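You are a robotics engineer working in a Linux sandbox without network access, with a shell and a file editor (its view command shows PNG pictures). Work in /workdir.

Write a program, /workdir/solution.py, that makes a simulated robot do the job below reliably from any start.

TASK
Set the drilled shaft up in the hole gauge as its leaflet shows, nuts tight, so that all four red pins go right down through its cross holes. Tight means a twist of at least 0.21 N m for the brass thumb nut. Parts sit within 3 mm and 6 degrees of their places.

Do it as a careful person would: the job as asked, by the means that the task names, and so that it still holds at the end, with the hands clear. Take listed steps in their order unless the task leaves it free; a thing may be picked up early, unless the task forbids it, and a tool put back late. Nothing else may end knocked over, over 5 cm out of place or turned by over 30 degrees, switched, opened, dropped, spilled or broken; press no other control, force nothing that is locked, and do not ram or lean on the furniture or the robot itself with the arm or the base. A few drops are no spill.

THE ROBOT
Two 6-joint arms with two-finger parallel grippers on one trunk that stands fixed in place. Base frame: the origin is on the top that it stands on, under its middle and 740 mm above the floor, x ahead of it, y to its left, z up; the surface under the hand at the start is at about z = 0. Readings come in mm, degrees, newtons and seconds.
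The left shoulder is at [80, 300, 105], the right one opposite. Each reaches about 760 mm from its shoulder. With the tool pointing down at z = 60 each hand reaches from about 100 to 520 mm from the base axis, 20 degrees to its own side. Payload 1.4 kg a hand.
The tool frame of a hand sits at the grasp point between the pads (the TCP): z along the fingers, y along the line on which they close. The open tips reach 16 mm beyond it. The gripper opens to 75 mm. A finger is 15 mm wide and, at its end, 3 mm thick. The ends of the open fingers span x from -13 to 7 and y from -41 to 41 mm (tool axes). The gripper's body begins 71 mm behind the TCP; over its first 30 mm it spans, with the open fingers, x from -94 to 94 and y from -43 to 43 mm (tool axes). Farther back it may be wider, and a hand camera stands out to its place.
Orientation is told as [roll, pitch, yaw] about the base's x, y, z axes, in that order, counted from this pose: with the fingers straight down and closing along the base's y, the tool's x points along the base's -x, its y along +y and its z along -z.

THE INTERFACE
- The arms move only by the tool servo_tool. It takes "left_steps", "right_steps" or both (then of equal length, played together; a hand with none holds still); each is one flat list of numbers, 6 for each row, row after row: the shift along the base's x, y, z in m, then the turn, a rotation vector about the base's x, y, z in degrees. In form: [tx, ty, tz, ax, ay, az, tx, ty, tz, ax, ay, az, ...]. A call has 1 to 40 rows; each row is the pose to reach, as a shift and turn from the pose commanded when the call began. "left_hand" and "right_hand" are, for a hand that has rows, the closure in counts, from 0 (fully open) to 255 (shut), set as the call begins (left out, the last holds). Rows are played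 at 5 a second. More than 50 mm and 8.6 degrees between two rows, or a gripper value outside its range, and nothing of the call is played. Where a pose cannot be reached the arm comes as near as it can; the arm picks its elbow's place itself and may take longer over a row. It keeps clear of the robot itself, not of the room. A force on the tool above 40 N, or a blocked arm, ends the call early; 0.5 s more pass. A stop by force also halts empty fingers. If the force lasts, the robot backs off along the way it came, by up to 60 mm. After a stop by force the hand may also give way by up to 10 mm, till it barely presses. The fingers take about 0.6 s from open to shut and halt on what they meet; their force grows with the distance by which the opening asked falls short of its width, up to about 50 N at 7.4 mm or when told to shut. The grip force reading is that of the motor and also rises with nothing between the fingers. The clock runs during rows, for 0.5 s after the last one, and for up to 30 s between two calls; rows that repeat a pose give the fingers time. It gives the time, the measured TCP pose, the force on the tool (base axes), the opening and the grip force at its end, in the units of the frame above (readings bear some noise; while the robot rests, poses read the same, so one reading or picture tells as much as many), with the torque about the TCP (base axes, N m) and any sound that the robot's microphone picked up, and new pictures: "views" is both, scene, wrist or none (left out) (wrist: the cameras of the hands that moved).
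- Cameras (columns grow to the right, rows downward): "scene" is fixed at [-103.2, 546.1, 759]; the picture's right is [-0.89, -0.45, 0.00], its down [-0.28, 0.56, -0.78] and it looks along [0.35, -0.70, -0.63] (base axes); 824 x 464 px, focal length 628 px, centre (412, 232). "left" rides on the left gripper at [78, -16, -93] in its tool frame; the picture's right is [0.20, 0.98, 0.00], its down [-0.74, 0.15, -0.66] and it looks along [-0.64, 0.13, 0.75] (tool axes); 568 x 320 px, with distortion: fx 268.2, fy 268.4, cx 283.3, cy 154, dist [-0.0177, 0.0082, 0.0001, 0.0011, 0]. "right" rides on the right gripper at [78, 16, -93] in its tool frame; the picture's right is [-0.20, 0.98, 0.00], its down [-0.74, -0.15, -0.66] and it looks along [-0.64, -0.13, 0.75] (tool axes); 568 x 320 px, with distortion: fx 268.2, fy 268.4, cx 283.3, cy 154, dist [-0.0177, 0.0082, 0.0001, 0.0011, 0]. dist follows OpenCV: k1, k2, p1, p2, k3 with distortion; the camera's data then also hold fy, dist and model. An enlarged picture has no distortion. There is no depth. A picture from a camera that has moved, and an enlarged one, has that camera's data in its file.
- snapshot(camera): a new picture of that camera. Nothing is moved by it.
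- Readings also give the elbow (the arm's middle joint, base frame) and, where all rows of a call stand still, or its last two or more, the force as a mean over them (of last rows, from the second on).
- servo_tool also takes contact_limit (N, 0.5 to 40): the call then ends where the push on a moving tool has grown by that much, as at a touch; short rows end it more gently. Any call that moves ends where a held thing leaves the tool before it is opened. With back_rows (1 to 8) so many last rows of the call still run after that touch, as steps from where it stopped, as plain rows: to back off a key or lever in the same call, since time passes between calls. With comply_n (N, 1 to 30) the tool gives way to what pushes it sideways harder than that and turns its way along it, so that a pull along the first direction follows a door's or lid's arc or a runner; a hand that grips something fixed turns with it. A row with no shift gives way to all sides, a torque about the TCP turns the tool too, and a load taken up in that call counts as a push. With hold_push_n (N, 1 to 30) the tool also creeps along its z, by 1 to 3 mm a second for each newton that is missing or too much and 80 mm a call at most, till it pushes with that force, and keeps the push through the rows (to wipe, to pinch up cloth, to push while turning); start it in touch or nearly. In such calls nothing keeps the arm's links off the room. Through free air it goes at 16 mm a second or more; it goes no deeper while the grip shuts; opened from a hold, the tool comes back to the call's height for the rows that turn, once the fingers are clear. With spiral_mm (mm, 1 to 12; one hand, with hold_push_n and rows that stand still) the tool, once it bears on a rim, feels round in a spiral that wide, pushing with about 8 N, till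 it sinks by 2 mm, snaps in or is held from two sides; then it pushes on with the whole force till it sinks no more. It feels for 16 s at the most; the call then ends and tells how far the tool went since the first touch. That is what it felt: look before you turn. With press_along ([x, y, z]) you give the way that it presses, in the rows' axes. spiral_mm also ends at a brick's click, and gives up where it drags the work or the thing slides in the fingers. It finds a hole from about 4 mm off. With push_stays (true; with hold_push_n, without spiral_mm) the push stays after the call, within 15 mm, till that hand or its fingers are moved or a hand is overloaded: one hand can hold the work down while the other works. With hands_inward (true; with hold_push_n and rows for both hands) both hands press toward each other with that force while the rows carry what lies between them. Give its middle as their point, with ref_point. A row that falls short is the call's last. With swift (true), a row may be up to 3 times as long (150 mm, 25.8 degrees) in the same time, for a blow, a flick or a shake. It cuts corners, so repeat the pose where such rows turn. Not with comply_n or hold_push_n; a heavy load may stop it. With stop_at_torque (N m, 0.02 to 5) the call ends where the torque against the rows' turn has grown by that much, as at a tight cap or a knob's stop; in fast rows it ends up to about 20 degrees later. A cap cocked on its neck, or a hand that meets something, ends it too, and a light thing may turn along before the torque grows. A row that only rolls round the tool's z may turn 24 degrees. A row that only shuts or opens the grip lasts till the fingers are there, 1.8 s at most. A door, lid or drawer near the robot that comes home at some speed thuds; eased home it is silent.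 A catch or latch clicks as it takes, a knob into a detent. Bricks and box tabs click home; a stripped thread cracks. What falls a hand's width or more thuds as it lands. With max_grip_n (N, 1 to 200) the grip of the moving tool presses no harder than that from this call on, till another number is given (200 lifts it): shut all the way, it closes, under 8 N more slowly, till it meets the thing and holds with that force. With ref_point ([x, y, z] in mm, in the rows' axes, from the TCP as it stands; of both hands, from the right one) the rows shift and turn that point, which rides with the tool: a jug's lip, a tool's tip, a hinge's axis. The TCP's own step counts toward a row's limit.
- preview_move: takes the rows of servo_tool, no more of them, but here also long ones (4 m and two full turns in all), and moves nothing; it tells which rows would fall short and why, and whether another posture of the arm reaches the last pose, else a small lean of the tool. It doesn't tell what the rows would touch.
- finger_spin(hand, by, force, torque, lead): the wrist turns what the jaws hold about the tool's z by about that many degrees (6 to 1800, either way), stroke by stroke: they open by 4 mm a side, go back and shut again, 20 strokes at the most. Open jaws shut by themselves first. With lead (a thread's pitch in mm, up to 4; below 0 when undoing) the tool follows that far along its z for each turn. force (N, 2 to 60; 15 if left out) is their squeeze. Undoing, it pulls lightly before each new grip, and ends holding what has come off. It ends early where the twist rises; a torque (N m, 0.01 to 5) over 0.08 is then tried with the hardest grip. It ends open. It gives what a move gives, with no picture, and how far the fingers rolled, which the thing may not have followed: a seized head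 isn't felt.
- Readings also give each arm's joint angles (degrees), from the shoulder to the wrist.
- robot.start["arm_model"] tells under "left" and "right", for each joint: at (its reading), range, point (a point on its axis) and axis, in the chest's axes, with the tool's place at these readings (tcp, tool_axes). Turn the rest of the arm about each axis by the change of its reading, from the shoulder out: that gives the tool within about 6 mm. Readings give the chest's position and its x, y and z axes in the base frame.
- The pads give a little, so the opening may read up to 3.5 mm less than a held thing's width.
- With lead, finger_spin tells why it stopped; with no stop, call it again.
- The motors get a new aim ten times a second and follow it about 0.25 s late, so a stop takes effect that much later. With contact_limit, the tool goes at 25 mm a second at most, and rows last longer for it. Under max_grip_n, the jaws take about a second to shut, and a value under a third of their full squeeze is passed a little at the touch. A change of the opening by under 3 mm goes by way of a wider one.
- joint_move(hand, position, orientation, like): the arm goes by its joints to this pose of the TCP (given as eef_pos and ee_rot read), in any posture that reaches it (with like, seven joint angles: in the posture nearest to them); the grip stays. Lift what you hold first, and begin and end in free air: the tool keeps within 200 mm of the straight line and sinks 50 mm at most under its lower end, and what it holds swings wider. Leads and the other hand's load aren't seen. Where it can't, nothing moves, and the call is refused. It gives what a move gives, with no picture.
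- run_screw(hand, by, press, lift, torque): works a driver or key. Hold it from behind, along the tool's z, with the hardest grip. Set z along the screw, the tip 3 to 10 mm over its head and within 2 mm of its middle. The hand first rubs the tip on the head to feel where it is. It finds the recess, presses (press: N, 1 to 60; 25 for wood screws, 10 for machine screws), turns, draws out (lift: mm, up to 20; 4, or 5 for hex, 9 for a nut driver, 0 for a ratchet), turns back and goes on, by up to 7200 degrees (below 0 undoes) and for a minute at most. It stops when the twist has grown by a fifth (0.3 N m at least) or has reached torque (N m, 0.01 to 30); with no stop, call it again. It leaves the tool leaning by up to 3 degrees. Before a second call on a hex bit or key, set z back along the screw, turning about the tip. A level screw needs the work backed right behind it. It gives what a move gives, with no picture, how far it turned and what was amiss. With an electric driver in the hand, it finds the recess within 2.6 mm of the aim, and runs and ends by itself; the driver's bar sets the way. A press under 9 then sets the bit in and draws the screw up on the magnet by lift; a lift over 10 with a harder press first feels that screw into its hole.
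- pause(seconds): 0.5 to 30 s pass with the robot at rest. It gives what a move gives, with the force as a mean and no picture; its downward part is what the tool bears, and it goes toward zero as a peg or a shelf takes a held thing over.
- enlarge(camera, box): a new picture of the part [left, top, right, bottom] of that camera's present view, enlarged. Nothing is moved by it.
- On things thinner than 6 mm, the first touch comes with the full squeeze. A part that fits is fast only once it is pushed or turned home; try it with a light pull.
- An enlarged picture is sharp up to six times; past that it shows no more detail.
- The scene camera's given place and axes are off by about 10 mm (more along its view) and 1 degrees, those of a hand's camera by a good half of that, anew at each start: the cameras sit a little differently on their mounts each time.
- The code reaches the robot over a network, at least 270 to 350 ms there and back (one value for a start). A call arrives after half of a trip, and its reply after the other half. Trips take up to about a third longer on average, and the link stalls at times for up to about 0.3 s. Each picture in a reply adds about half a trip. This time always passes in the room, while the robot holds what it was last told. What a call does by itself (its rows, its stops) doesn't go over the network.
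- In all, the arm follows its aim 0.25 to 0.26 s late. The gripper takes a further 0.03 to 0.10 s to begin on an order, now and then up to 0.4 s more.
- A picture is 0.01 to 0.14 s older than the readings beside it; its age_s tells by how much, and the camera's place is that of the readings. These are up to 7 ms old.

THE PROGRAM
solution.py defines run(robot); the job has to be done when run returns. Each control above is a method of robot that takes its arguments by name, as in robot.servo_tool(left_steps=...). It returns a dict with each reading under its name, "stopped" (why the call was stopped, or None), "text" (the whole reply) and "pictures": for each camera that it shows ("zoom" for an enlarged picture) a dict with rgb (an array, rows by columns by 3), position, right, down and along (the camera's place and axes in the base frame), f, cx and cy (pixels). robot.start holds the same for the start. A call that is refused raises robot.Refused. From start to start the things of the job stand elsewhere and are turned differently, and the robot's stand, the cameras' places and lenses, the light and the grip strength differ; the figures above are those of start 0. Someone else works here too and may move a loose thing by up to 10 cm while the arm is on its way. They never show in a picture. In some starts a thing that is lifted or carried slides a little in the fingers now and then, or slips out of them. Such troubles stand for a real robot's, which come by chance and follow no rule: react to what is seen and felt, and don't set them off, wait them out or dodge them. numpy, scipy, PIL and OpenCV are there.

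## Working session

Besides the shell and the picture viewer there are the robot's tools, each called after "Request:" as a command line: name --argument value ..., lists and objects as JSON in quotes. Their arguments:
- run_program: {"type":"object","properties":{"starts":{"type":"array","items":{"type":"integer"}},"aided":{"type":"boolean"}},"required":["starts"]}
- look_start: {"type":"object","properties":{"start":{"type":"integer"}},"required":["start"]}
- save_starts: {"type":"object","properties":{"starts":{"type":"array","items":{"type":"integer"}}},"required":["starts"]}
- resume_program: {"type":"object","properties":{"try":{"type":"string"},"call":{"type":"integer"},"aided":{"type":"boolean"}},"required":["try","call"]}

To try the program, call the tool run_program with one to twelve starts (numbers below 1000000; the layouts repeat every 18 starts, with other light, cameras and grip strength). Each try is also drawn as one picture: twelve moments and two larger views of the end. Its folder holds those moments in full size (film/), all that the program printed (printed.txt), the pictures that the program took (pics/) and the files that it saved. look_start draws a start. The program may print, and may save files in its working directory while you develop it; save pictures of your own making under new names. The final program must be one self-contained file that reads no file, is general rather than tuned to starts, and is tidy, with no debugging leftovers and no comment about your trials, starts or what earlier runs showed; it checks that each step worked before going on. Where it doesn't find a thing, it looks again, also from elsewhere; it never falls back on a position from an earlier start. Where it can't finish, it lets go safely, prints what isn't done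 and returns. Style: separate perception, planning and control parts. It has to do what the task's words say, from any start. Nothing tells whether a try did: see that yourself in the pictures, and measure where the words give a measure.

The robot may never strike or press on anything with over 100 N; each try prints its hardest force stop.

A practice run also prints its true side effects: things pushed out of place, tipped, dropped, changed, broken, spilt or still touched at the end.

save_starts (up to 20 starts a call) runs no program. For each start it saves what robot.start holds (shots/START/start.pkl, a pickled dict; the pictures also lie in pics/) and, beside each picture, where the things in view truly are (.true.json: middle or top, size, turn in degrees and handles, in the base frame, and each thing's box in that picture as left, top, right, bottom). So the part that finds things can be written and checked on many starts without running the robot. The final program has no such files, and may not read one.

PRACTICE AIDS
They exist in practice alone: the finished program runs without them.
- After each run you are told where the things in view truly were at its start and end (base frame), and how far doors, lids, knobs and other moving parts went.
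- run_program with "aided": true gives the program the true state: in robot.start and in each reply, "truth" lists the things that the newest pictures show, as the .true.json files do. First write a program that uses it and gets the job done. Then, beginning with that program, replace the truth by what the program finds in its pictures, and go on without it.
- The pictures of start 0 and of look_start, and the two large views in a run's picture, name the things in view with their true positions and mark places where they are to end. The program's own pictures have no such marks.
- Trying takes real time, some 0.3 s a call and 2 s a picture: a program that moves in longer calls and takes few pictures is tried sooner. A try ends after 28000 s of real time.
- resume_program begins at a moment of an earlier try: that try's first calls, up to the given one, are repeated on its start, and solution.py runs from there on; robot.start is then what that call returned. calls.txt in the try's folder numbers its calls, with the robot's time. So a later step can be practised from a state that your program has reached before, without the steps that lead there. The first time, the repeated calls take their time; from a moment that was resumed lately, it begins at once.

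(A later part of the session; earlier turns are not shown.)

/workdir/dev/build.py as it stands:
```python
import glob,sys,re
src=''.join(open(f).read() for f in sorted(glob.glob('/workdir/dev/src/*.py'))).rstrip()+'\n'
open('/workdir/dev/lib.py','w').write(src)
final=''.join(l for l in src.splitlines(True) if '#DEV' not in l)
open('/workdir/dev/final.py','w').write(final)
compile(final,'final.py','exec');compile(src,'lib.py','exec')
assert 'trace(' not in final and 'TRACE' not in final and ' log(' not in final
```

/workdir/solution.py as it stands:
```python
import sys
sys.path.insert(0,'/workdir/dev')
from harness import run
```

```bash
cd /workdir/dev; sed -n 1,290p src/70_job.py
```

```text
# ======================================================================================
# Control: the job
# ======================================================================================

NUT_TORQUE = (0.40, 0.32)   # N m, as read with the wrist's friction of up to 0.1 in it: wanted, and least
GAUGE_AREA = ((100, -650), (430, 250))
THREAD_PITCH = 1.25
MOST_LOOKS = 300            # for missing parts, in the whole job
SHOVE_FORCE = 18            # N, at which a push gives up
ON_STUD = 10.5              # a nut lower than this above its seat has slipped over the stud's end
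HOME = (1.6, 2.6)           # how far beside and above its seat a part may seem and count as seated


class Job:
    """Finds the gauge and its parts, and fills the seats step by step."""

    def __init__(self, robot):
        self.arms = {side: Arm(robot, side) for side in SIDE}
        self.models = {}        # of the arms that have been calibrated
        self.active = None      # the arm that is not parked
        self.move = None        # the carry that was begun last
        self.errand = None      # the tool pose at which the active hand is at work
        self.bench = None
        self.looks_left = MOST_LOOKS

    # ---- Getting about

    def obstacles(self):
        if self.bench is None:
            return Obstacles(ROBOT_BOXES + [UNKNOWN_LAYER])
        return obstacles_of(self.bench, None, [UNKNOWN_LAYER] * self.bench.incomplete)

    def travel(self, arm, joints, **options):
        """Takes an arm to a posture over all that is known, with the other arm out of the way."""
        if self.active is not arm:
            self.turn_to(arm, None)
        carried = hand_spheres(round(max(arm.opening, options.get("opening", 0))))
        if arm.load is not None:
            carried = np.vstack([carried, self.bench.held.kind.spheres_at(arm.load)])
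        legs = route(arm.model, arm.aim, joints, self.obstacles(), carried)
        if legs is None:
            raise Trouble("the %s arm finds no free way" % arm.side)
        arm.follow(legs, 40 if arm.load is None else 25, **options)

    def park(self):
        if self.active:
            self.travel(self.active, PARK)
            self.active = None

    def turn_to(self, arm, errand):
        """Makes an arm the active one, at work at a tool pose."""
        if self.active not in (None, arm):
            self.errand = None
            self.park()
        self.active, self.errand = arm, errand

    def nearest_arm(self, point):
        return min((self.arms[side] for side in self.models),
                   key=lambda arm: norm(point - arm.model.foot) - 80 * (arm is self.active))

    def look_from(self, arm, joints):
        """The view from a posture; None if the arm does not get there."""
        try:
            self.travel(arm, joints, opening=OPEN, look=True)
        except Trouble as trouble:
            print("Giving up a viewpoint:", trouble)
            trace('TROUBLE view', str(trouble))  #DEV
            return None
        return arm.view()

    def look_at(self, arm, points, distance, shunned=()):
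        """A view of some points and its line of sight; None for what the arm has no way to get."""
        joints, sight = best_viewpoint(arm.model, points, distance, self.obstacles(), arm.aim, shunned)
        return None if joints is None else self.look_from(arm, joints), sight

    # ---- Getting to know the arms and the bench

    def prepare(self):
        for arm in self.arms.values():
            arm.follow([straight(arm.model, arm.tool, shifted(arm.tool, (-25, 0, 90)))])
            self.travel(arm, PARK, look=True)
            arm.cast = arm.cast * arm.view().pictures[0].colour_cast()
            self.active = None
        self.locate_gauge()
        for arm in self.arms.values():
            self.calibrate(arm)
        if not self.models:
            raise Deadlock("the hands' pictures of the gauge's base do not agree")

    def locate_gauge(self):
        """Looks over the table for the base, and again at each patch of its colour."""
        for side, x, y in itertools.product(SIDE, (260, 330, 200), (-100, -350, 30, -500)):
            target, shunned = np.array([x, y, 0.0]), []
            for _ in range(3):
                view, sight = self.look_at(self.arms[side], [target], 320, shunned)
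                fit = view and find_base(view, GAUGE_AREA)
                if fit:
                    self.bench = Bench(pose((*fit.pose[:2, 3], 0), rot_z(heading(fit.pose[:3, 0]) % 180 - 180)))
                    return
                patches = footprints(view, BASE.lies[0], GAUGE_AREA, 1) if view else []
                if not patches:
                    break
                target, shunned = patches[0][1][:3, 3], shunned + [sight]
        raise Deadlock("the gauge's base was not found")

    def calibrate(self, arm):
        """Fits an arm's model to views of the base from unlike postures; the first arm also fixes the base."""
        model, frame, views = arm.model, self.bench.frame, []

        def refit():
            fits = [(view, sight_base(view, frame)) for view in views]
            sightings = [(view.joints, inverse(view.camera) @ fit.pose) for view, fit in fits if fit]
            return len(sightings), model.calibrate(frame, sightings, not self.models) if sightings else (frame, np.inf)

        for count in (4, 7, 8, 9):
            postures = varied_viewpoints(model, frame[:3, 3] + 15 * Z, self.obstacles(), arm.aim, count)
            views += filter(None, [self.look_from(arm, joints) for joints in postures])
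            if not views:
                return
            model.find_mount(mean_picture([view.pictures[0] for view in views]))
            seen, (frame, error) = refit()
            trace('calibrated', model, frame, seen, error)  #DEV
            if seen >= 8 and error < 1.2:
                break
        if seen >= 5 and error < 2:
            self.bench = self.bench if self.models else Bench(frame)
            self.models[arm.side] = model

    def search(self, kind):
        """Looks about for what is missing, and longer if no part of the kind now needed is known."""
        bench = self.bench
        while bench.incomplete and self.looks_left and len(bench.looks) < (22 if bench.spares(kind) else 45):
            self.looks_left -= 1
            if len(bench.looks) == 14:
                bench.upset.update(PARTS)
            points = next_look(bench, (self.active or self.arms["right"]).model.foot)
            target = points.mean(0)
            shunned = [sight for point, sight in bench.looks if sight is not None and norm(point - target) < 70]
            view, sight = self.look_at(self.nearest_arm(target), points, 200 if shunned else 260, shunned)
            bench.looks.append((target, sight))
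            if view:
                bench.review(view)
            trace('search', self.active.side, target, view, bench)  #DEV

    def find(self, seats):
        """Makes sure that a part for some like seats is known; gives False if one turns out to be in its seat."""
        kind = seats[0].kind
        for _ in range(3):
            self.search(kind)
            if self.bench.spares(kind):
                return True
            if any(self.inspect(seat) for seat in seats):
                return False
            self.bench.doubt(kind)
        raise Deadlock("no %s was found" % kind.name)

    # ---- Picking up and putting down

    def pick(self, move):
        """Takes hold of a thing and lifts it free; gives False if it is no longer where it was seen."""
        arm, thing, grip, bench = self.arms[move.side], move.thing, move.grip, self.bench
        thing.pose, thing.distance = move.take.pose, np.inf
        self.turn_to(arm, thing.pose @ grip.tool)
        self.travel(arm, arm.reach(self.errand @ pose(-STAND_OFF * Z)), opening=move.take.opening, look=True)
        view = arm.view()
        view.zoom(thing.corners, 10)
        if not bench.confirm(view, thing):
            arm.model.setbacks.append(self.errand)
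            bench.lose(thing, thing.middle)
            return False
        if outdated(move):
            return False
        arm.settle(thing.pose @ grip.tool @ pose(-24 * Z), 6)
        for _ in range(3):
            arm.glide(thing.pose @ grip.tool, 3, 1.6, 6, look=True)
            view = arm.view()
            view.zoom(thing.corners, 5)
            covariance = level_spread(thing.pose, 1.5, 1, 1, 2)
            begins = scatter(thing.pose, covariance, 8)
            fit = bench.measure(view, thing, thing.pose, covariance, (3, 1.5, 0.8, 0.5), begins)
            trace('at grip', thing.kind, view, fit, (inverse(arm.tool) @ fit.pose @ grip.tool)[:3, 3], thing.pose)  #DEV
            if fit.score < 0.5:
                bench.lose(thing, thing.middle, True)
                raise Trouble("the %s is not seen between the fingers" % thing.kind.name)
            thing.pose = fit.pose
            if outdated(move, 2):
                raise Trouble("the %s lies otherwise than it seemed" % thing.kind.name)
            miss = (inverse(arm.tool) @ thing.pose @ grip.tool)[:3, 3]
            if np.all(np.abs(miss) < (2, 2, 2.2)):
                break
        thing.hemmed_in = True
        if norm(miss) > 7:
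            raise Trouble("the fingers do not get round the %s" % thing.kind.name)
        arm.grip(0)
        trace('gripped', arm.opening, grip.width)  #DEV
        if not -4 < arm.opening - grip.width < 2:
            raise Trouble("the fingers did not close on the %s" % thing.kind.name)
        height = lift_height(bench, thing) + 8
        bench.loose.remove(thing)
        bench.held, arm.load, self.move = thing, pose(miss * (1, 0, 1)) @ inverse(grip.tool), move
        arm.rise(height, look=True)
        self.sight_load(arm, arm.view())
        return True

    def shove(self, move):
        """Pushes a thing along with shut fingers, after which it has to be found anew."""
        arm, thing, bench = self.arms[move.side], move.thing, self.bench
        shift = (move.put.pose - move.take.pose)[:3, 3]
        self.turn_to(arm, thing.pose @ move.grip.tool)
        self.travel(arm, arm.reach(self.errand @ pose(-STAND_OFF * Z)), opening=0, look=True)
        view = arm.view()
        view.zoom(thing.corners, 10)
        there = bench.confirm(view, thing) is not False
        tool = shifted(self.errand, (thing.pose @ move.grip.tool - self.errand)[:3, 3] * (1, 1, 0))
        bench.lose(thing, thing.middle + shift, True)
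        if there:
            arm.settle(tool @ pose(-24 * Z), 6)
            arm.glide(tool, 3, 1.6, 6)
            arm.glide(shifted(tool, shift), 3, contact_limit=SHOVE_FORCE)
            arm.back_off()
        arm.model.setbacks.append(self.errand)
        self.errand = None

    def sight_load(self, arm, view):
        load = self.bench.sight_load(view, arm.tool, arm.load)
        if load is None:
            raise Trouble("the %s is not seen in the hand" % self.bench.held.kind.name)
        arm.load, self.bench.held.pose = load, arm.tool @ load

    def let_go(self, arm, opening):
        """Opens the fingers without strain on what they hold, and draws the hand back."""
        arm.glide(arm.tool, 2, 1.2, 5)
        thing = Thing(self.bench.held.kind, arm.tool @ arm.load)
        self.bench.loose.append(thing)
        self.bench.held = arm.load = None
        arm.grip(opening)
        arm.back_off(look=True)
        self.errand = None
        return thing

    def set_down(self, arm, hold):
        self.travel(arm, arm.reach(shifted(hold.pose, 18 * Z) @ inverse(arm.load)), look=True)
        view = arm.view()
        load = self.bench.sight_load(view, arm.tool, arm.load)
        arm.load = arm.load if load is None else load
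        tool = hold.pose @ inverse(arm.load)
        arm.settle(shifted(tool, 8 * Z))
        arm.glide(shifted(tool, -3 * Z), 1.5)
        thing = self.let_go(arm, hold.opening)
        thing.level -= thing.corners[:, 2].min()
        if not self.bench.confirm(arm.view(), thing):
            self.bench.lose(thing, thing.middle, True)

    # ---- Fitting parts into the gauge

    def sight_gauge(self, view, frame):
        frame = self.bench.sight_gauge(view, frame)
        if frame is None:
            raise Trouble("the gauge is not seen clearly")
        return frame

    def insert(self, arm, seat, hold):
        """Lines the held part up over its seat and lowers it, by what the pictures show of both."""
        frame = self.bench.frame
        goal = inverse(frame) @ hold.pose
        short = goal[2, 3] - seat.pose[2, 3]
        seat = seat._replace(pose=shifted(goal, -short * Z))
        floor = ON_STUD - 2 if seat.kind is NUT else short

        def tool_at(height):
            return frame @ shifted(seat.pose, height * Z) @ inverse(arm.load)

        def sight():
            nonlocal frame
            view = arm.view()
            self.sight_load(arm, view)
            frame = self.sight_gauge(view, frame)
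            trace('sight', seat, carry(inverse(frame) @ self.bench.held.pose, seat.feelers) - carry(goal, seat.feelers) + short * Z, inverse(frame) @ arm.model.tool(arm.aim) @ arm.load, arm)  #DEV
            return misfit(seat, inverse(frame) @ self.bench.held.pose)

        def line_up():
            for allowed in (0.7, 0.85, 1, 1.2, 1.5, 2, 3):
                arm.settle(tool_at(seat.entry + HOVER), look=True)
                aside, height = sight()
                if aside < allowed:
                    return height
            raise Trouble("the %s cannot be lined up" % seat.name)
```

```bash
cd /workdir/dev; sed -n 290,530p src/70_job.py
```

```text
        def lower(height):
            stirs = 0
            while True:
                aimed = max(height - 10, floor - 3.5)
                arm.glide(tool_at(aimed), 1.5, look=True)
                height = sight()[1]
                stalled = height > aimed + 4.5
                if (height < floor + 1.5 and aimed < floor - 1) or (stalled and stirs == 2):
                    return height
                if stalled:
                    stirs += 1
                    arm.stir(tool_at(height - 2.5), 2 + 1.5 * stirs)

        self.travel(arm, arm.reach(tool_at(seat.entry + HOVER + 8)), look=True)
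        sight()
        for allowed in (3 if seat.kind is SHAFT else 5, 5, 6, 6):
            height = lower(line_up())
            if height < np.clip(seat.entry - 3, floor + 3, floor + allowed):
                return self.let_go(arm, hold.opening)
            if abs(height - seat.entry) < 3.5:
                # The part bears on the seat's mouth, so the pictures misjudge its distance by what it seems off that.
                line = carry(inverse(frame), arm.model.camera(arm.joints)[:3, 3]) - seat.pose[:3, 3]
                seat = seat._replace(pose=shifted(seat.pose, (height - seat.entry) * line / line[2]))
            arm.glide(tool_at(seat.entry + HOVER + 2), 3, look=True)
            sight()
        raise Trouble("the %s does not go into its seat" % seat.name)

    def inspect(self, seat, thing=None, view=None):
        """Finds out what stands in a seat, where a thing was left, and notes it; gives whether anything does."""
        bench, shunned = self.bench, []
        target = carry(bench.frame @ seat.pose, seat.kind.middle)
        bench.loose = [other for other in bench.loose if other is not thing]
        bench.mark(seat, False)
        for _ in range(3):
            if view is None:
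                view, sight = self.look_at(self.nearest_arm(target), [target], 190, shunned)
                shunned += [sight] if view else []
            frame = view and bench.sight_gauge(view, bench.frame, seat)
            place = None if frame is None else bench.sight_seat(view, frame, seat)
            if place is not None:
                if seat.kind is not NUT and np.all(np.less(misfit(seat, place), HOME)):
                    bench.mark(seat, True)
                else:
                    bench.loose.append(Thing(seat.kind, bench.frame @ place))
                return True
            view = None
        return False

    def tighten(self, seat, nut):
        """Turns a nut that sits on its stud down, stroke by stroke, until it bears the wanted twist."""
        bench, frame = self.bench, self.bench.frame
        side, first, last = plan_strokes(self.models, bench, seat)
        trace('strokes', side, first, last)  #DEV
        if first - last < 40:
            raise Trouble("no hand can turn the %s" % seat.name)
        arm, heights, wanted = self.arms[side], [], NUT_TORQUE[0]

        def sight():
            nonlocal frame
            view = arm.view()
            frame = self.sight_gauge(view, frame)
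            place = bench.sight_seat(view, frame, seat)
            if place is None:
                raise Trouble("the %s is not seen on its stud" % seat.name)
            nut.pose = bench.frame @ place
            return misfit(seat, place)[1]

        def on_thread(yaw):
            return nut_tool(frame, seat, yaw, height - 1 + THREAD_PITCH * (yaw - first) / 360)

        self.turn_to(arm, nut_tool(frame, seat, first, 0))
        self.travel(arm, arm.reach(nut_tool(frame, seat, first, 40)), opening=NUT_OPENING, look=True)
        height = sight()
        arm.settle(nut_tool(frame, seat, first, height + 18))
        window = 1 + 900 // (first - last)
        while len(heights) <= window or heights[-1] < heights[-1 - window] - 1:
            for _ in range(3):
                arm.glide(nut_tool(frame, seat, first, height), 3, 1.8, 5, look=True)
                height = sight()
                miss = (inverse(arm.tool) @ nut_tool(frame, seat, first, height))[:3, 3]
                trace('miss', miss)  #DEV
                if np.all(np.abs(miss) < (2, 2, 1.5)):
                    break
            heights.append(height)
            arm.grip(0)
            if abs(arm.opening - NUT.grips[0].width) > 4:
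                raise Trouble("the fingers did not close on the %s" % seat.name)
            yaw, twist = self.stroke(arm, on_thread, first, last, wanted)
            arm.glide(arm.tool, 2, 0.0, 0)
            arm.grip(NUT_OPENING)
            if twist >= wanted and height < 3:
                arm.back_off(look=True)
                if sight() < HOME[1]:
                    self.errand = None
                    bench.loose.remove(nut)
                    return bench.mark(seat, True)
            if twist:
                wanted = max(wanted - 0.03, NUT_TORQUE[1])
            yaws = np.linspace(yaw, first, 2 + int((first - yaw) / 16))[1:]
            arm.play([arm.reach(nut_tool(frame, seat, angle, height + 1.5)) for angle in yaws], swift=True)
        raise Trouble("the %s does not go down its stud" % seat.name)

    def stroke(self, arm, tool_at, first, last, wanted):
        """Turns a gripped nut from one yaw toward another; gives the yaw reached and the twist that it bore."""
        def present_yaw():
            return first - (heading(tool_at(first)[:3, 0]) - heading(arm.tool[:3, 0]) + 60) % 360 + 60

        def log(tag):  #DEV
            trace(tag, round(present_yaw(), 1), (inverse(tool_at(present_yaw())) @ arm.tool)[:3, 3], arm.aim - arm.joints, arm.reply[arm.side + '_moment'], arm.reply[arm.side + '_ft_force'], arm.opening)  #DEV
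        try:
            arm.play([arm.reach(tool_at(yaw)) for yaw in np.arange(first, last, -6)[1:]], stop_at_torque=0.2)
            log('turned')  #DEV
            return present_yaw(), 0
        except Stopped:
            log('resisted')  #DEV
            twists = [0, 0, 0]
        for yaw in np.arange(present_yaw(), last, -3)[1:24]:
            arm.play([arm.reach(tool_at(yaw))] * 2)
            log('twist')  #DEV
            twists = sorted(twists + [arm.reply[arm.side + "_moment"][2]])[-3:]
            if np.mean(twists) >= wanted:
                break
        return present_yaw(), np.mean(twists)

    # ---- The steps, and what is done when one goes wrong

    def advance(self, seats):
        """Does the next thing toward filling one of some like seats."""
        bench, kind = self.bench, seats[0].kind
        for seat in seats if kind is NUT else ():
            nut = occupant(bench, seat)
            if nut and misfit(seat, bench.in_gauge(nut))[1] < ON_STUD:
                return self.tighten(seat, nut)
        if not self.find(seats):
            return
        trace('plan', self)  #DEV
        move = plan_move(self.models, bench, seats)
        trace('move', seats[0], move)  #DEV
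        if move is None:
            for thing in bench.spares(kind):
                bench.lose(thing, thing.middle, True)
            raise Trouble("no hand can bring in the %s" % kind.name)
        if not move.grip.width:
            return self.shove(move)
        if not self.pick(move):
            self.errand = None
            return
        arm, self.errand = self.arms[move.side], move.put.pose @ move.grip.tool
        if move.seat is None:
            return self.set_down(arm, move.put)
        thing = self.insert(arm, move.seat, move.put)
        if not self.inspect(move.seat, thing, arm.view()):
            bench.lose(thing, thing.middle, True)

    def recover(self):
        """Frees the hand after a step has gone wrong, and notes what has become of its load."""
        arm, bench, thing = self.active, self.bench, self.bench.held
        if self.errand is None:
            return
        gripped = thing is not None and arm.opening > self.move.grip.width - 5
        if gripped or thing is None:
            arm.model.setbacks.append(self.errand)
        if gripped:
            arm.rise(max(0, BAR_LEVEL + 35 - carry(arm.tool @ arm.load, thing.kind.shape.corners)[:, 2].min()))
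            grip = Grip(inverse(arm.load), self.move.grip.width, 0)
            hold = plan_put_aside(arm.model, bench, grip, self.move.take.pose[:3, :3])
            if hold:
                self.errand = hold.pose @ inverse(arm.load)
                return self.set_down(arm, hold)
        if thing:
            thing.pose = arm.tool @ arm.load
            bench.held = arm.load = None
        self.errand = None
        arm.grip(min(arm.opening + 16, OPEN))
        try:
            arm.back_off()
        finally:
            if thing:
                self.trace_fall(thing)

    def trace_fall(self, thing):
        """Notes a part that has left the hand; one that fell by the gauge may be in its seat, or have hit the shaft."""
        bench, seat = self.bench, self.move.seat
        if not (seat and misfit(seat, bench.in_gauge(thing))[0] < 15 and self.inspect(seat)):
            bench.lose(thing, thing.middle, True)
        if thing.kind is BAR and norm(bench.in_gauge(thing)[:2, 3]) < 220:
            self.recheck(STEPS[1])

    def recheck(self, seats):
        for seat in seats:
            if seat.name in self.bench.seated and not self.inspect(seat):
                self.bench.lose(Thing(seat.kind, pose()), carry(self.bench.frame, seat.pose[:3, 3]), True)

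    def fill(self):
        """Works at the first step that has empty seats until none is left."""
        troubled, tries = False, Counter()
        while troubled or self.undone():
            empty = self.undone() or SEATS[-1:]
            seats = [seat for seat in empty if seat.kind is empty[0].kind]
            tries[seats[0].name] += 1
            if tries[seats[0].name] > 30:
                raise Deadlock("too many tries at the " + seats[0].name)
            try:
                self.recover() if troubled else self.advance(seats)
                troubled = False
            except Trouble as trouble:
                print("Trying again:", trouble)
                trace('TROUBLE', str(trouble))  #DEV
                troubled = True

    def assemble(self):
        self.fill()
        self.recheck(STEPS[-1])
        self.fill()

    def withdraw(self):
        """Puts down what is held and takes the hands clear."""
        for _ in range(3):
            try:
                if self.bench:
                    self.recover()
                return self.park()
            except Trouble as trouble:
                print("While taking the hands clear:", trouble)

    def undone(self):
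        return [seat for seat in SEATS if not (self.bench and seat.name in self.bench.seated)]


def run(robot):
    job = Job(robot)
    trace('job', job)  #DEV
    try:
        job.prepare()
        job.assemble()
    except (Trouble, Deadlock) as reason:
        print("Stopping:", reason)
    job.withdraw()
    undone = ", ".join(seat.name for seat in job.undone())
    print("Not done: " + undone if undone else "The shaft is set up, with all four pins down.")
```

```bash
cd /workdir; for s in 118 119 128 114; do echo == $s; grep -E "MOVE|TROUBLE|STOP" runs/034_start$s/log.txt | cut -c1-150; done; ls runs/034_start118
```

```text
== 118
 173 MOVE call 62 real 244 vee block 1 right c38 from [ 178. -239.   -1.] tilt 1>0 open 40>27 w20 short 0
 220 MOVE call 84 real 334 vee block 2 right c11 from [ 272. -311.    2.] tilt 0>0 open 66>66 w46 short 0
 269 MOVE call 106 real 424 shaft left c22 from [410. 114.  22.] tilt 1>0 open 30>30 w10 short 0
 329 MOVE call 130 real 520 bar right c11 from [ 416. -136.    1.] tilt 0>0 open 48>48 w28 short 0
 450 MOVE call 178 real 773 thumb nut 1 right c5 from [ 262. -206.    0.] tilt 2>0 open 50>50 w30 short 0
 721 STOP right stopped in row 13 (right hand): the torque grew by the amount asked; the commanded pose is now the measured one 28.5 [283.1, -119.7, 8
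 737 MOVE call 289 real 1517 thumb nut 2 right c10 from [ 335. -261.   -0.] tilt -14>-15 open 50>50 w30 short 0
1007 STOP left stopped in row 13 (left hand): the torque grew by the amount asked; the commanded pose is now the measured one 28.6 [282.6, 79.7, 85.6]
1024 MOVE call 403 real 2207 pin 1 left c291 from [357. 234.   7.] tilt 21>15 open 21>34 w14 relay [155. -29.   7.]
1090 MOVE call 418 real 2325 pin 1 left c126 from [110.  86.   6.] tilt 0>0 open 34>34 w14 relay [125.  70.   7.]
1147 MOVE call 433 real 2420 pin 1 left c78 from [126.  71.   7.] tilt -27>62 open 34>34 w14 short 4
1220 MOVE call 461 real 2558 pin 2 left c76 from [154. -27.   7.] tilt -35>55 open 34>21 w14 short 0
1304 MOVE call 492 real 2710 pin 4 left c46 from [321. 182.  35.] tilt 0>0 open 34>34 w14 short 0
1382 MOVE call 522 real 2845 pin 3 left c72 from [277. 185.  35.] tilt 0>0 open 34>21 w14 short 0
== 119
 191 MOVE call 65 real 261 vee block 1 right c20 from [ 193. -322.   -0.] tilt 15>15 open 66>66 w46 short 0
 243 MOVE call 89 real 352 vee block 2 right c10 from [ 159. -167.    2.] tilt 0>0 open 66>66 w46 short 0
 280 MOVE call 107 real 419 shaft left c41 from [449.  96.  21.] tilt 5>10 open 30>30 w10 short 0
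 349 MOVE call 136 real 536 bar right c13 from [ 433. -142.    0.] tilt 0>0 open 48>48 w28 short 0
 413 MOVE call 162 real 655 thumb nut 1 right c12 from [ 241. -219.   -0.] tilt 1>0 open 50>50 w30 short 0
 707 STOP right stopped in row 15 (right hand): the torque grew by the amount asked; the commanded pose is now the measured one 28.9 [288.4, -159.0, 8
 719 MOVE call 281 real 1449 thumb nut 2 right c16 from [ 312. -225.   -0.] tilt -15>-15 open 50>50 w30 short 0
 888 TROUBLE the thumb nut 2 does not go into its seat
 909 MOVE call 359 real 1866 thumb nut 2 left c8 from [151. -36.   0.] tilt 0>0 open 50>50 w30 short 0
1188 STOP left stopped in row 14 (left hand): the torque grew by the amount asked; the commanded pose is now the measured one 28.6 [285.8, 41.9, 84.4]
1202 MOVE call 474 real 2603 pin 1 right c134 from [385.  50.   6.] tilt 0>0 open 34>34 w14 relay [150.  46.   7.]
1276 MOVE call 490 real 2692 pin 2 right c75 from [152.  48.   7.] tilt -34>55 open 34>34 w14 short 0
1366 MOVE call 525 real 2871 pin 4 left c54 from [256. 139.  35.] tilt 1>0 open 34>34 w14 short 0
1462 MOVE call 562 real 3048 pin 3 left c68 from [316. 159.  35.] tilt 15>15 open 34>34 w14 short 0
1546 MOVE call 595 real 3200 pin 1 left c69 from [277. 177.  35.] tilt -15>-15 open 34>34 w14 short 0
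== 128
 560 MOVE call 201 real 801 vee block 1 right c36 from [ 190. -262.    1.] tilt 16>15 open 66>66 w46 short 0
 620 MOVE call 226 real 902 vee block 2 right c7 from [160.  62.  -0.] tilt 0>0 open 66>66 w46 short 0
 666 MOVE call 248 real 1004 shaft left c35 from [432. 103.  21.] tilt 1>0 open 30>30 w10 short 0
 681 MOVE call 251 real 1032 shaft left c31 from [425. 129.  21.] tilt 0>0 open 30>30 w10 short 0
 734 MOVE call 274 real 1164 bar right c23 from [ 441. -246.    1.] tilt 1>0 open 35>48 w28 short 0
 916 MOVE call 329 real 1555 bar right c11 from [281. -55.  53.] tilt 1>0 open 48>48 w28 short 0
1384 MOVE call 422 real 2282 thumb nut 1 right c5 from [ 343. -274.   -0.] tilt 1>0 open 50>50 w30 short 0
1408 STOP right stopped in row 11 (right hand): the held thing left the tool; the commanded pose is now the measured one 0.2 [343.4, -275.8, 38.9]
1408 TROUBLE the right arm was stopped in row 11 (right hand): the held thing left the tool; the commanded pose is now the measured one
1417 MOVE call 438 real 2350 thumb nut 1 right c5 from [ 367. -181.   -1.] tilt 1>0 open 50>50 w30 short 0
1682 STOP right stopped in row 14 (right hand): the torque grew by the amount asked; the commanded pose is now the measured one 28.1 [283.0, -154.7, 8
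1696 MOVE call 536 real 2973 thumb nut 2 right c11 from [ 339. -290.    0.] tilt -15>-15 open 50>50 w30 short 0
1991 STOP left stopped in row 13 (left hand): the torque grew by the amount asked; the commanded pose is now the measured one 28.8 [280.4, 46.8, 85.4]
2004 MOVE call 653 real 3764 pin 1 right c298 from [305.  95.   7.] tilt 15>0 open 21>34 w14 relay [ 335. -259.    7.]
2083 MOVE call 673 real 3887 pin 1 left c285 from [340. 213.   7.] tilt -21>-15 open 21>34 w14 relay [150.  26.   7.]
2148 MOVE call 689 real 3970 pin 2 left c174 from [250. 198.   8.] tilt -19>70 open 21>34 w14 short 8
2241 MOVE call 722 real 4130 pin 3 left c108 from [202. 115.   7.] tilt -20>70 open 34>34 w14 short 4
2306 MOVE call 746 real 4236 pin 4 right c79 from [150.  27.   7.] tilt -35>55 open 34>21 w14 short 0
2389 MOVE call 776 real 4389 pin 1 right c88 from [ 336. -259.    5.] tilt -35>55 open 34>26 w14 short 0
== 114
 246 MOVE call 77 real 346 vee block 2 right c13 from [ 378. -334.   -0.] tilt 1>0 open 66>66 w46 short 0
 306 MOVE call 101 real 449 vee block 1 right c10 from [ 223. -251.    2.] tilt 1>0 open 66>66 w46 short 0
 364 MOVE call 127 real 557 shaft left c31 from [396.  58.  20.] tilt 1>0 open 30>30 w10 short 0
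 424 MOVE call 150 real 655 bar right c14 from [ 402. -170.    2.] tilt 5>0 open 48>48 w28 short 0
 483 MOVE call 172 real 763 thumb nut 1 right c4 from [ 338. -226.   -0.] tilt 1>0 open 50>50 w30 short 0
 776 STOP right stopped in row 5 (right hand): the torque grew by the amount asked; the commanded pose is now the measured one 28.4 [268.9, -158.0, 85
 788 MOVE call 281 real 1563 thumb nut 2 right c11 from [ 349. -127.    0.] tilt 0>0 open 50>50 w30 short 0
1085 STOP left stopped in row 13 (left hand): the torque grew by the amount asked; the commanded pose is now the measured one 28.4 [267.4, 42.7, 85.3]
1100 MOVE call 391 real 2363 pin 3 left c230 from [315.  88.   6.] tilt -20>70 open 21>34 w14 short 4
1149 TROUBLE the fingers do not get round the pin
1155 MOVE call 402 real 2527 pin 1 left c134 from [103. 120.   9.] tilt -15>-15 open 34>34 w14 relay [125.  48.   7.]
1224 MOVE call 417 real 2650 pin 1 right c72 from [126.  47.   7.] tilt -35>55 open 34>34 w14 short 0
1322 MOVE call 446 real 2830 pin 2 right c66 from [318.  89.   7.] tilt 0>0 open 0>0 w0 relay [352.  80.   7.]
1386 MOVE call 466 real 2933 pin 2 left c197 from [319.  87.   8.] tilt 15>15 open 21>34 w14 relay [130.  29.   7.]
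1455 MOVE call 481 real 3016 pin 4 left c75 from [131.  28.   7.] tilt -28>62 open 34>34 w14 short 4
1528 MOVE call 509 real 3138 pin 2 left c67 from [308. 179.  36.] tilt 0>0 open 34>21 w14 short 0
1599 MOVE call 535 real 3271 pin 3 right c57 from [266. 132.  36.] tilt 0>0 open 34>34 w14 short 0
calls.txt
film
film.png
log.txt
ov
pics
plays.pkl
printed.txt
solution.py
state_106.pkl
state_130.pkl
state_178.pkl
state_289.pkl
state_403.pkl
state_418.pkl
state_433.pkl
state_461.pkl
state_492.pkl
state_522.pkl
state_62.pkl
state_84.pkl
views.pkl
```

```bash
cd /workdir/dev; cp -r src src_034; python3 build.py; cp final.py ../solution.py; cd ..; python3 -m py_compile solution.py && echo ok; grep -nE "trace\(|DEV|open\(|pickle|imwrite" solution.py; python3 -m pyflakes solution.py 2>&1 | head; sed -n 1,25p solution.py; nproc
```

```text
ok
python3.13: No module named pyflakes
"""Sets the drilled shaft up in the hole gauge, in the order of its leaflet.

Lengths are in mm and angles in degrees, unless a name says otherwise. A pose is a 4 x 4 matrix.
"""
import copy
import functools
import itertools
import re
from collections import Counter, namedtuple

import cv2
import numpy as np
from scipy.optimize import least_squares
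from scipy.spatial import ConvexHull
from scipy.spatial.transform import Rotation

cv2.setNumThreads(1)


# ======================================================================================
# Geometry and kinematics
# ======================================================================================

X, Y, Z = np.eye(3)
DOWN = np.diag([-1.0, 1.0, -1.0])       # tool axes with the fingers straight down
2
```

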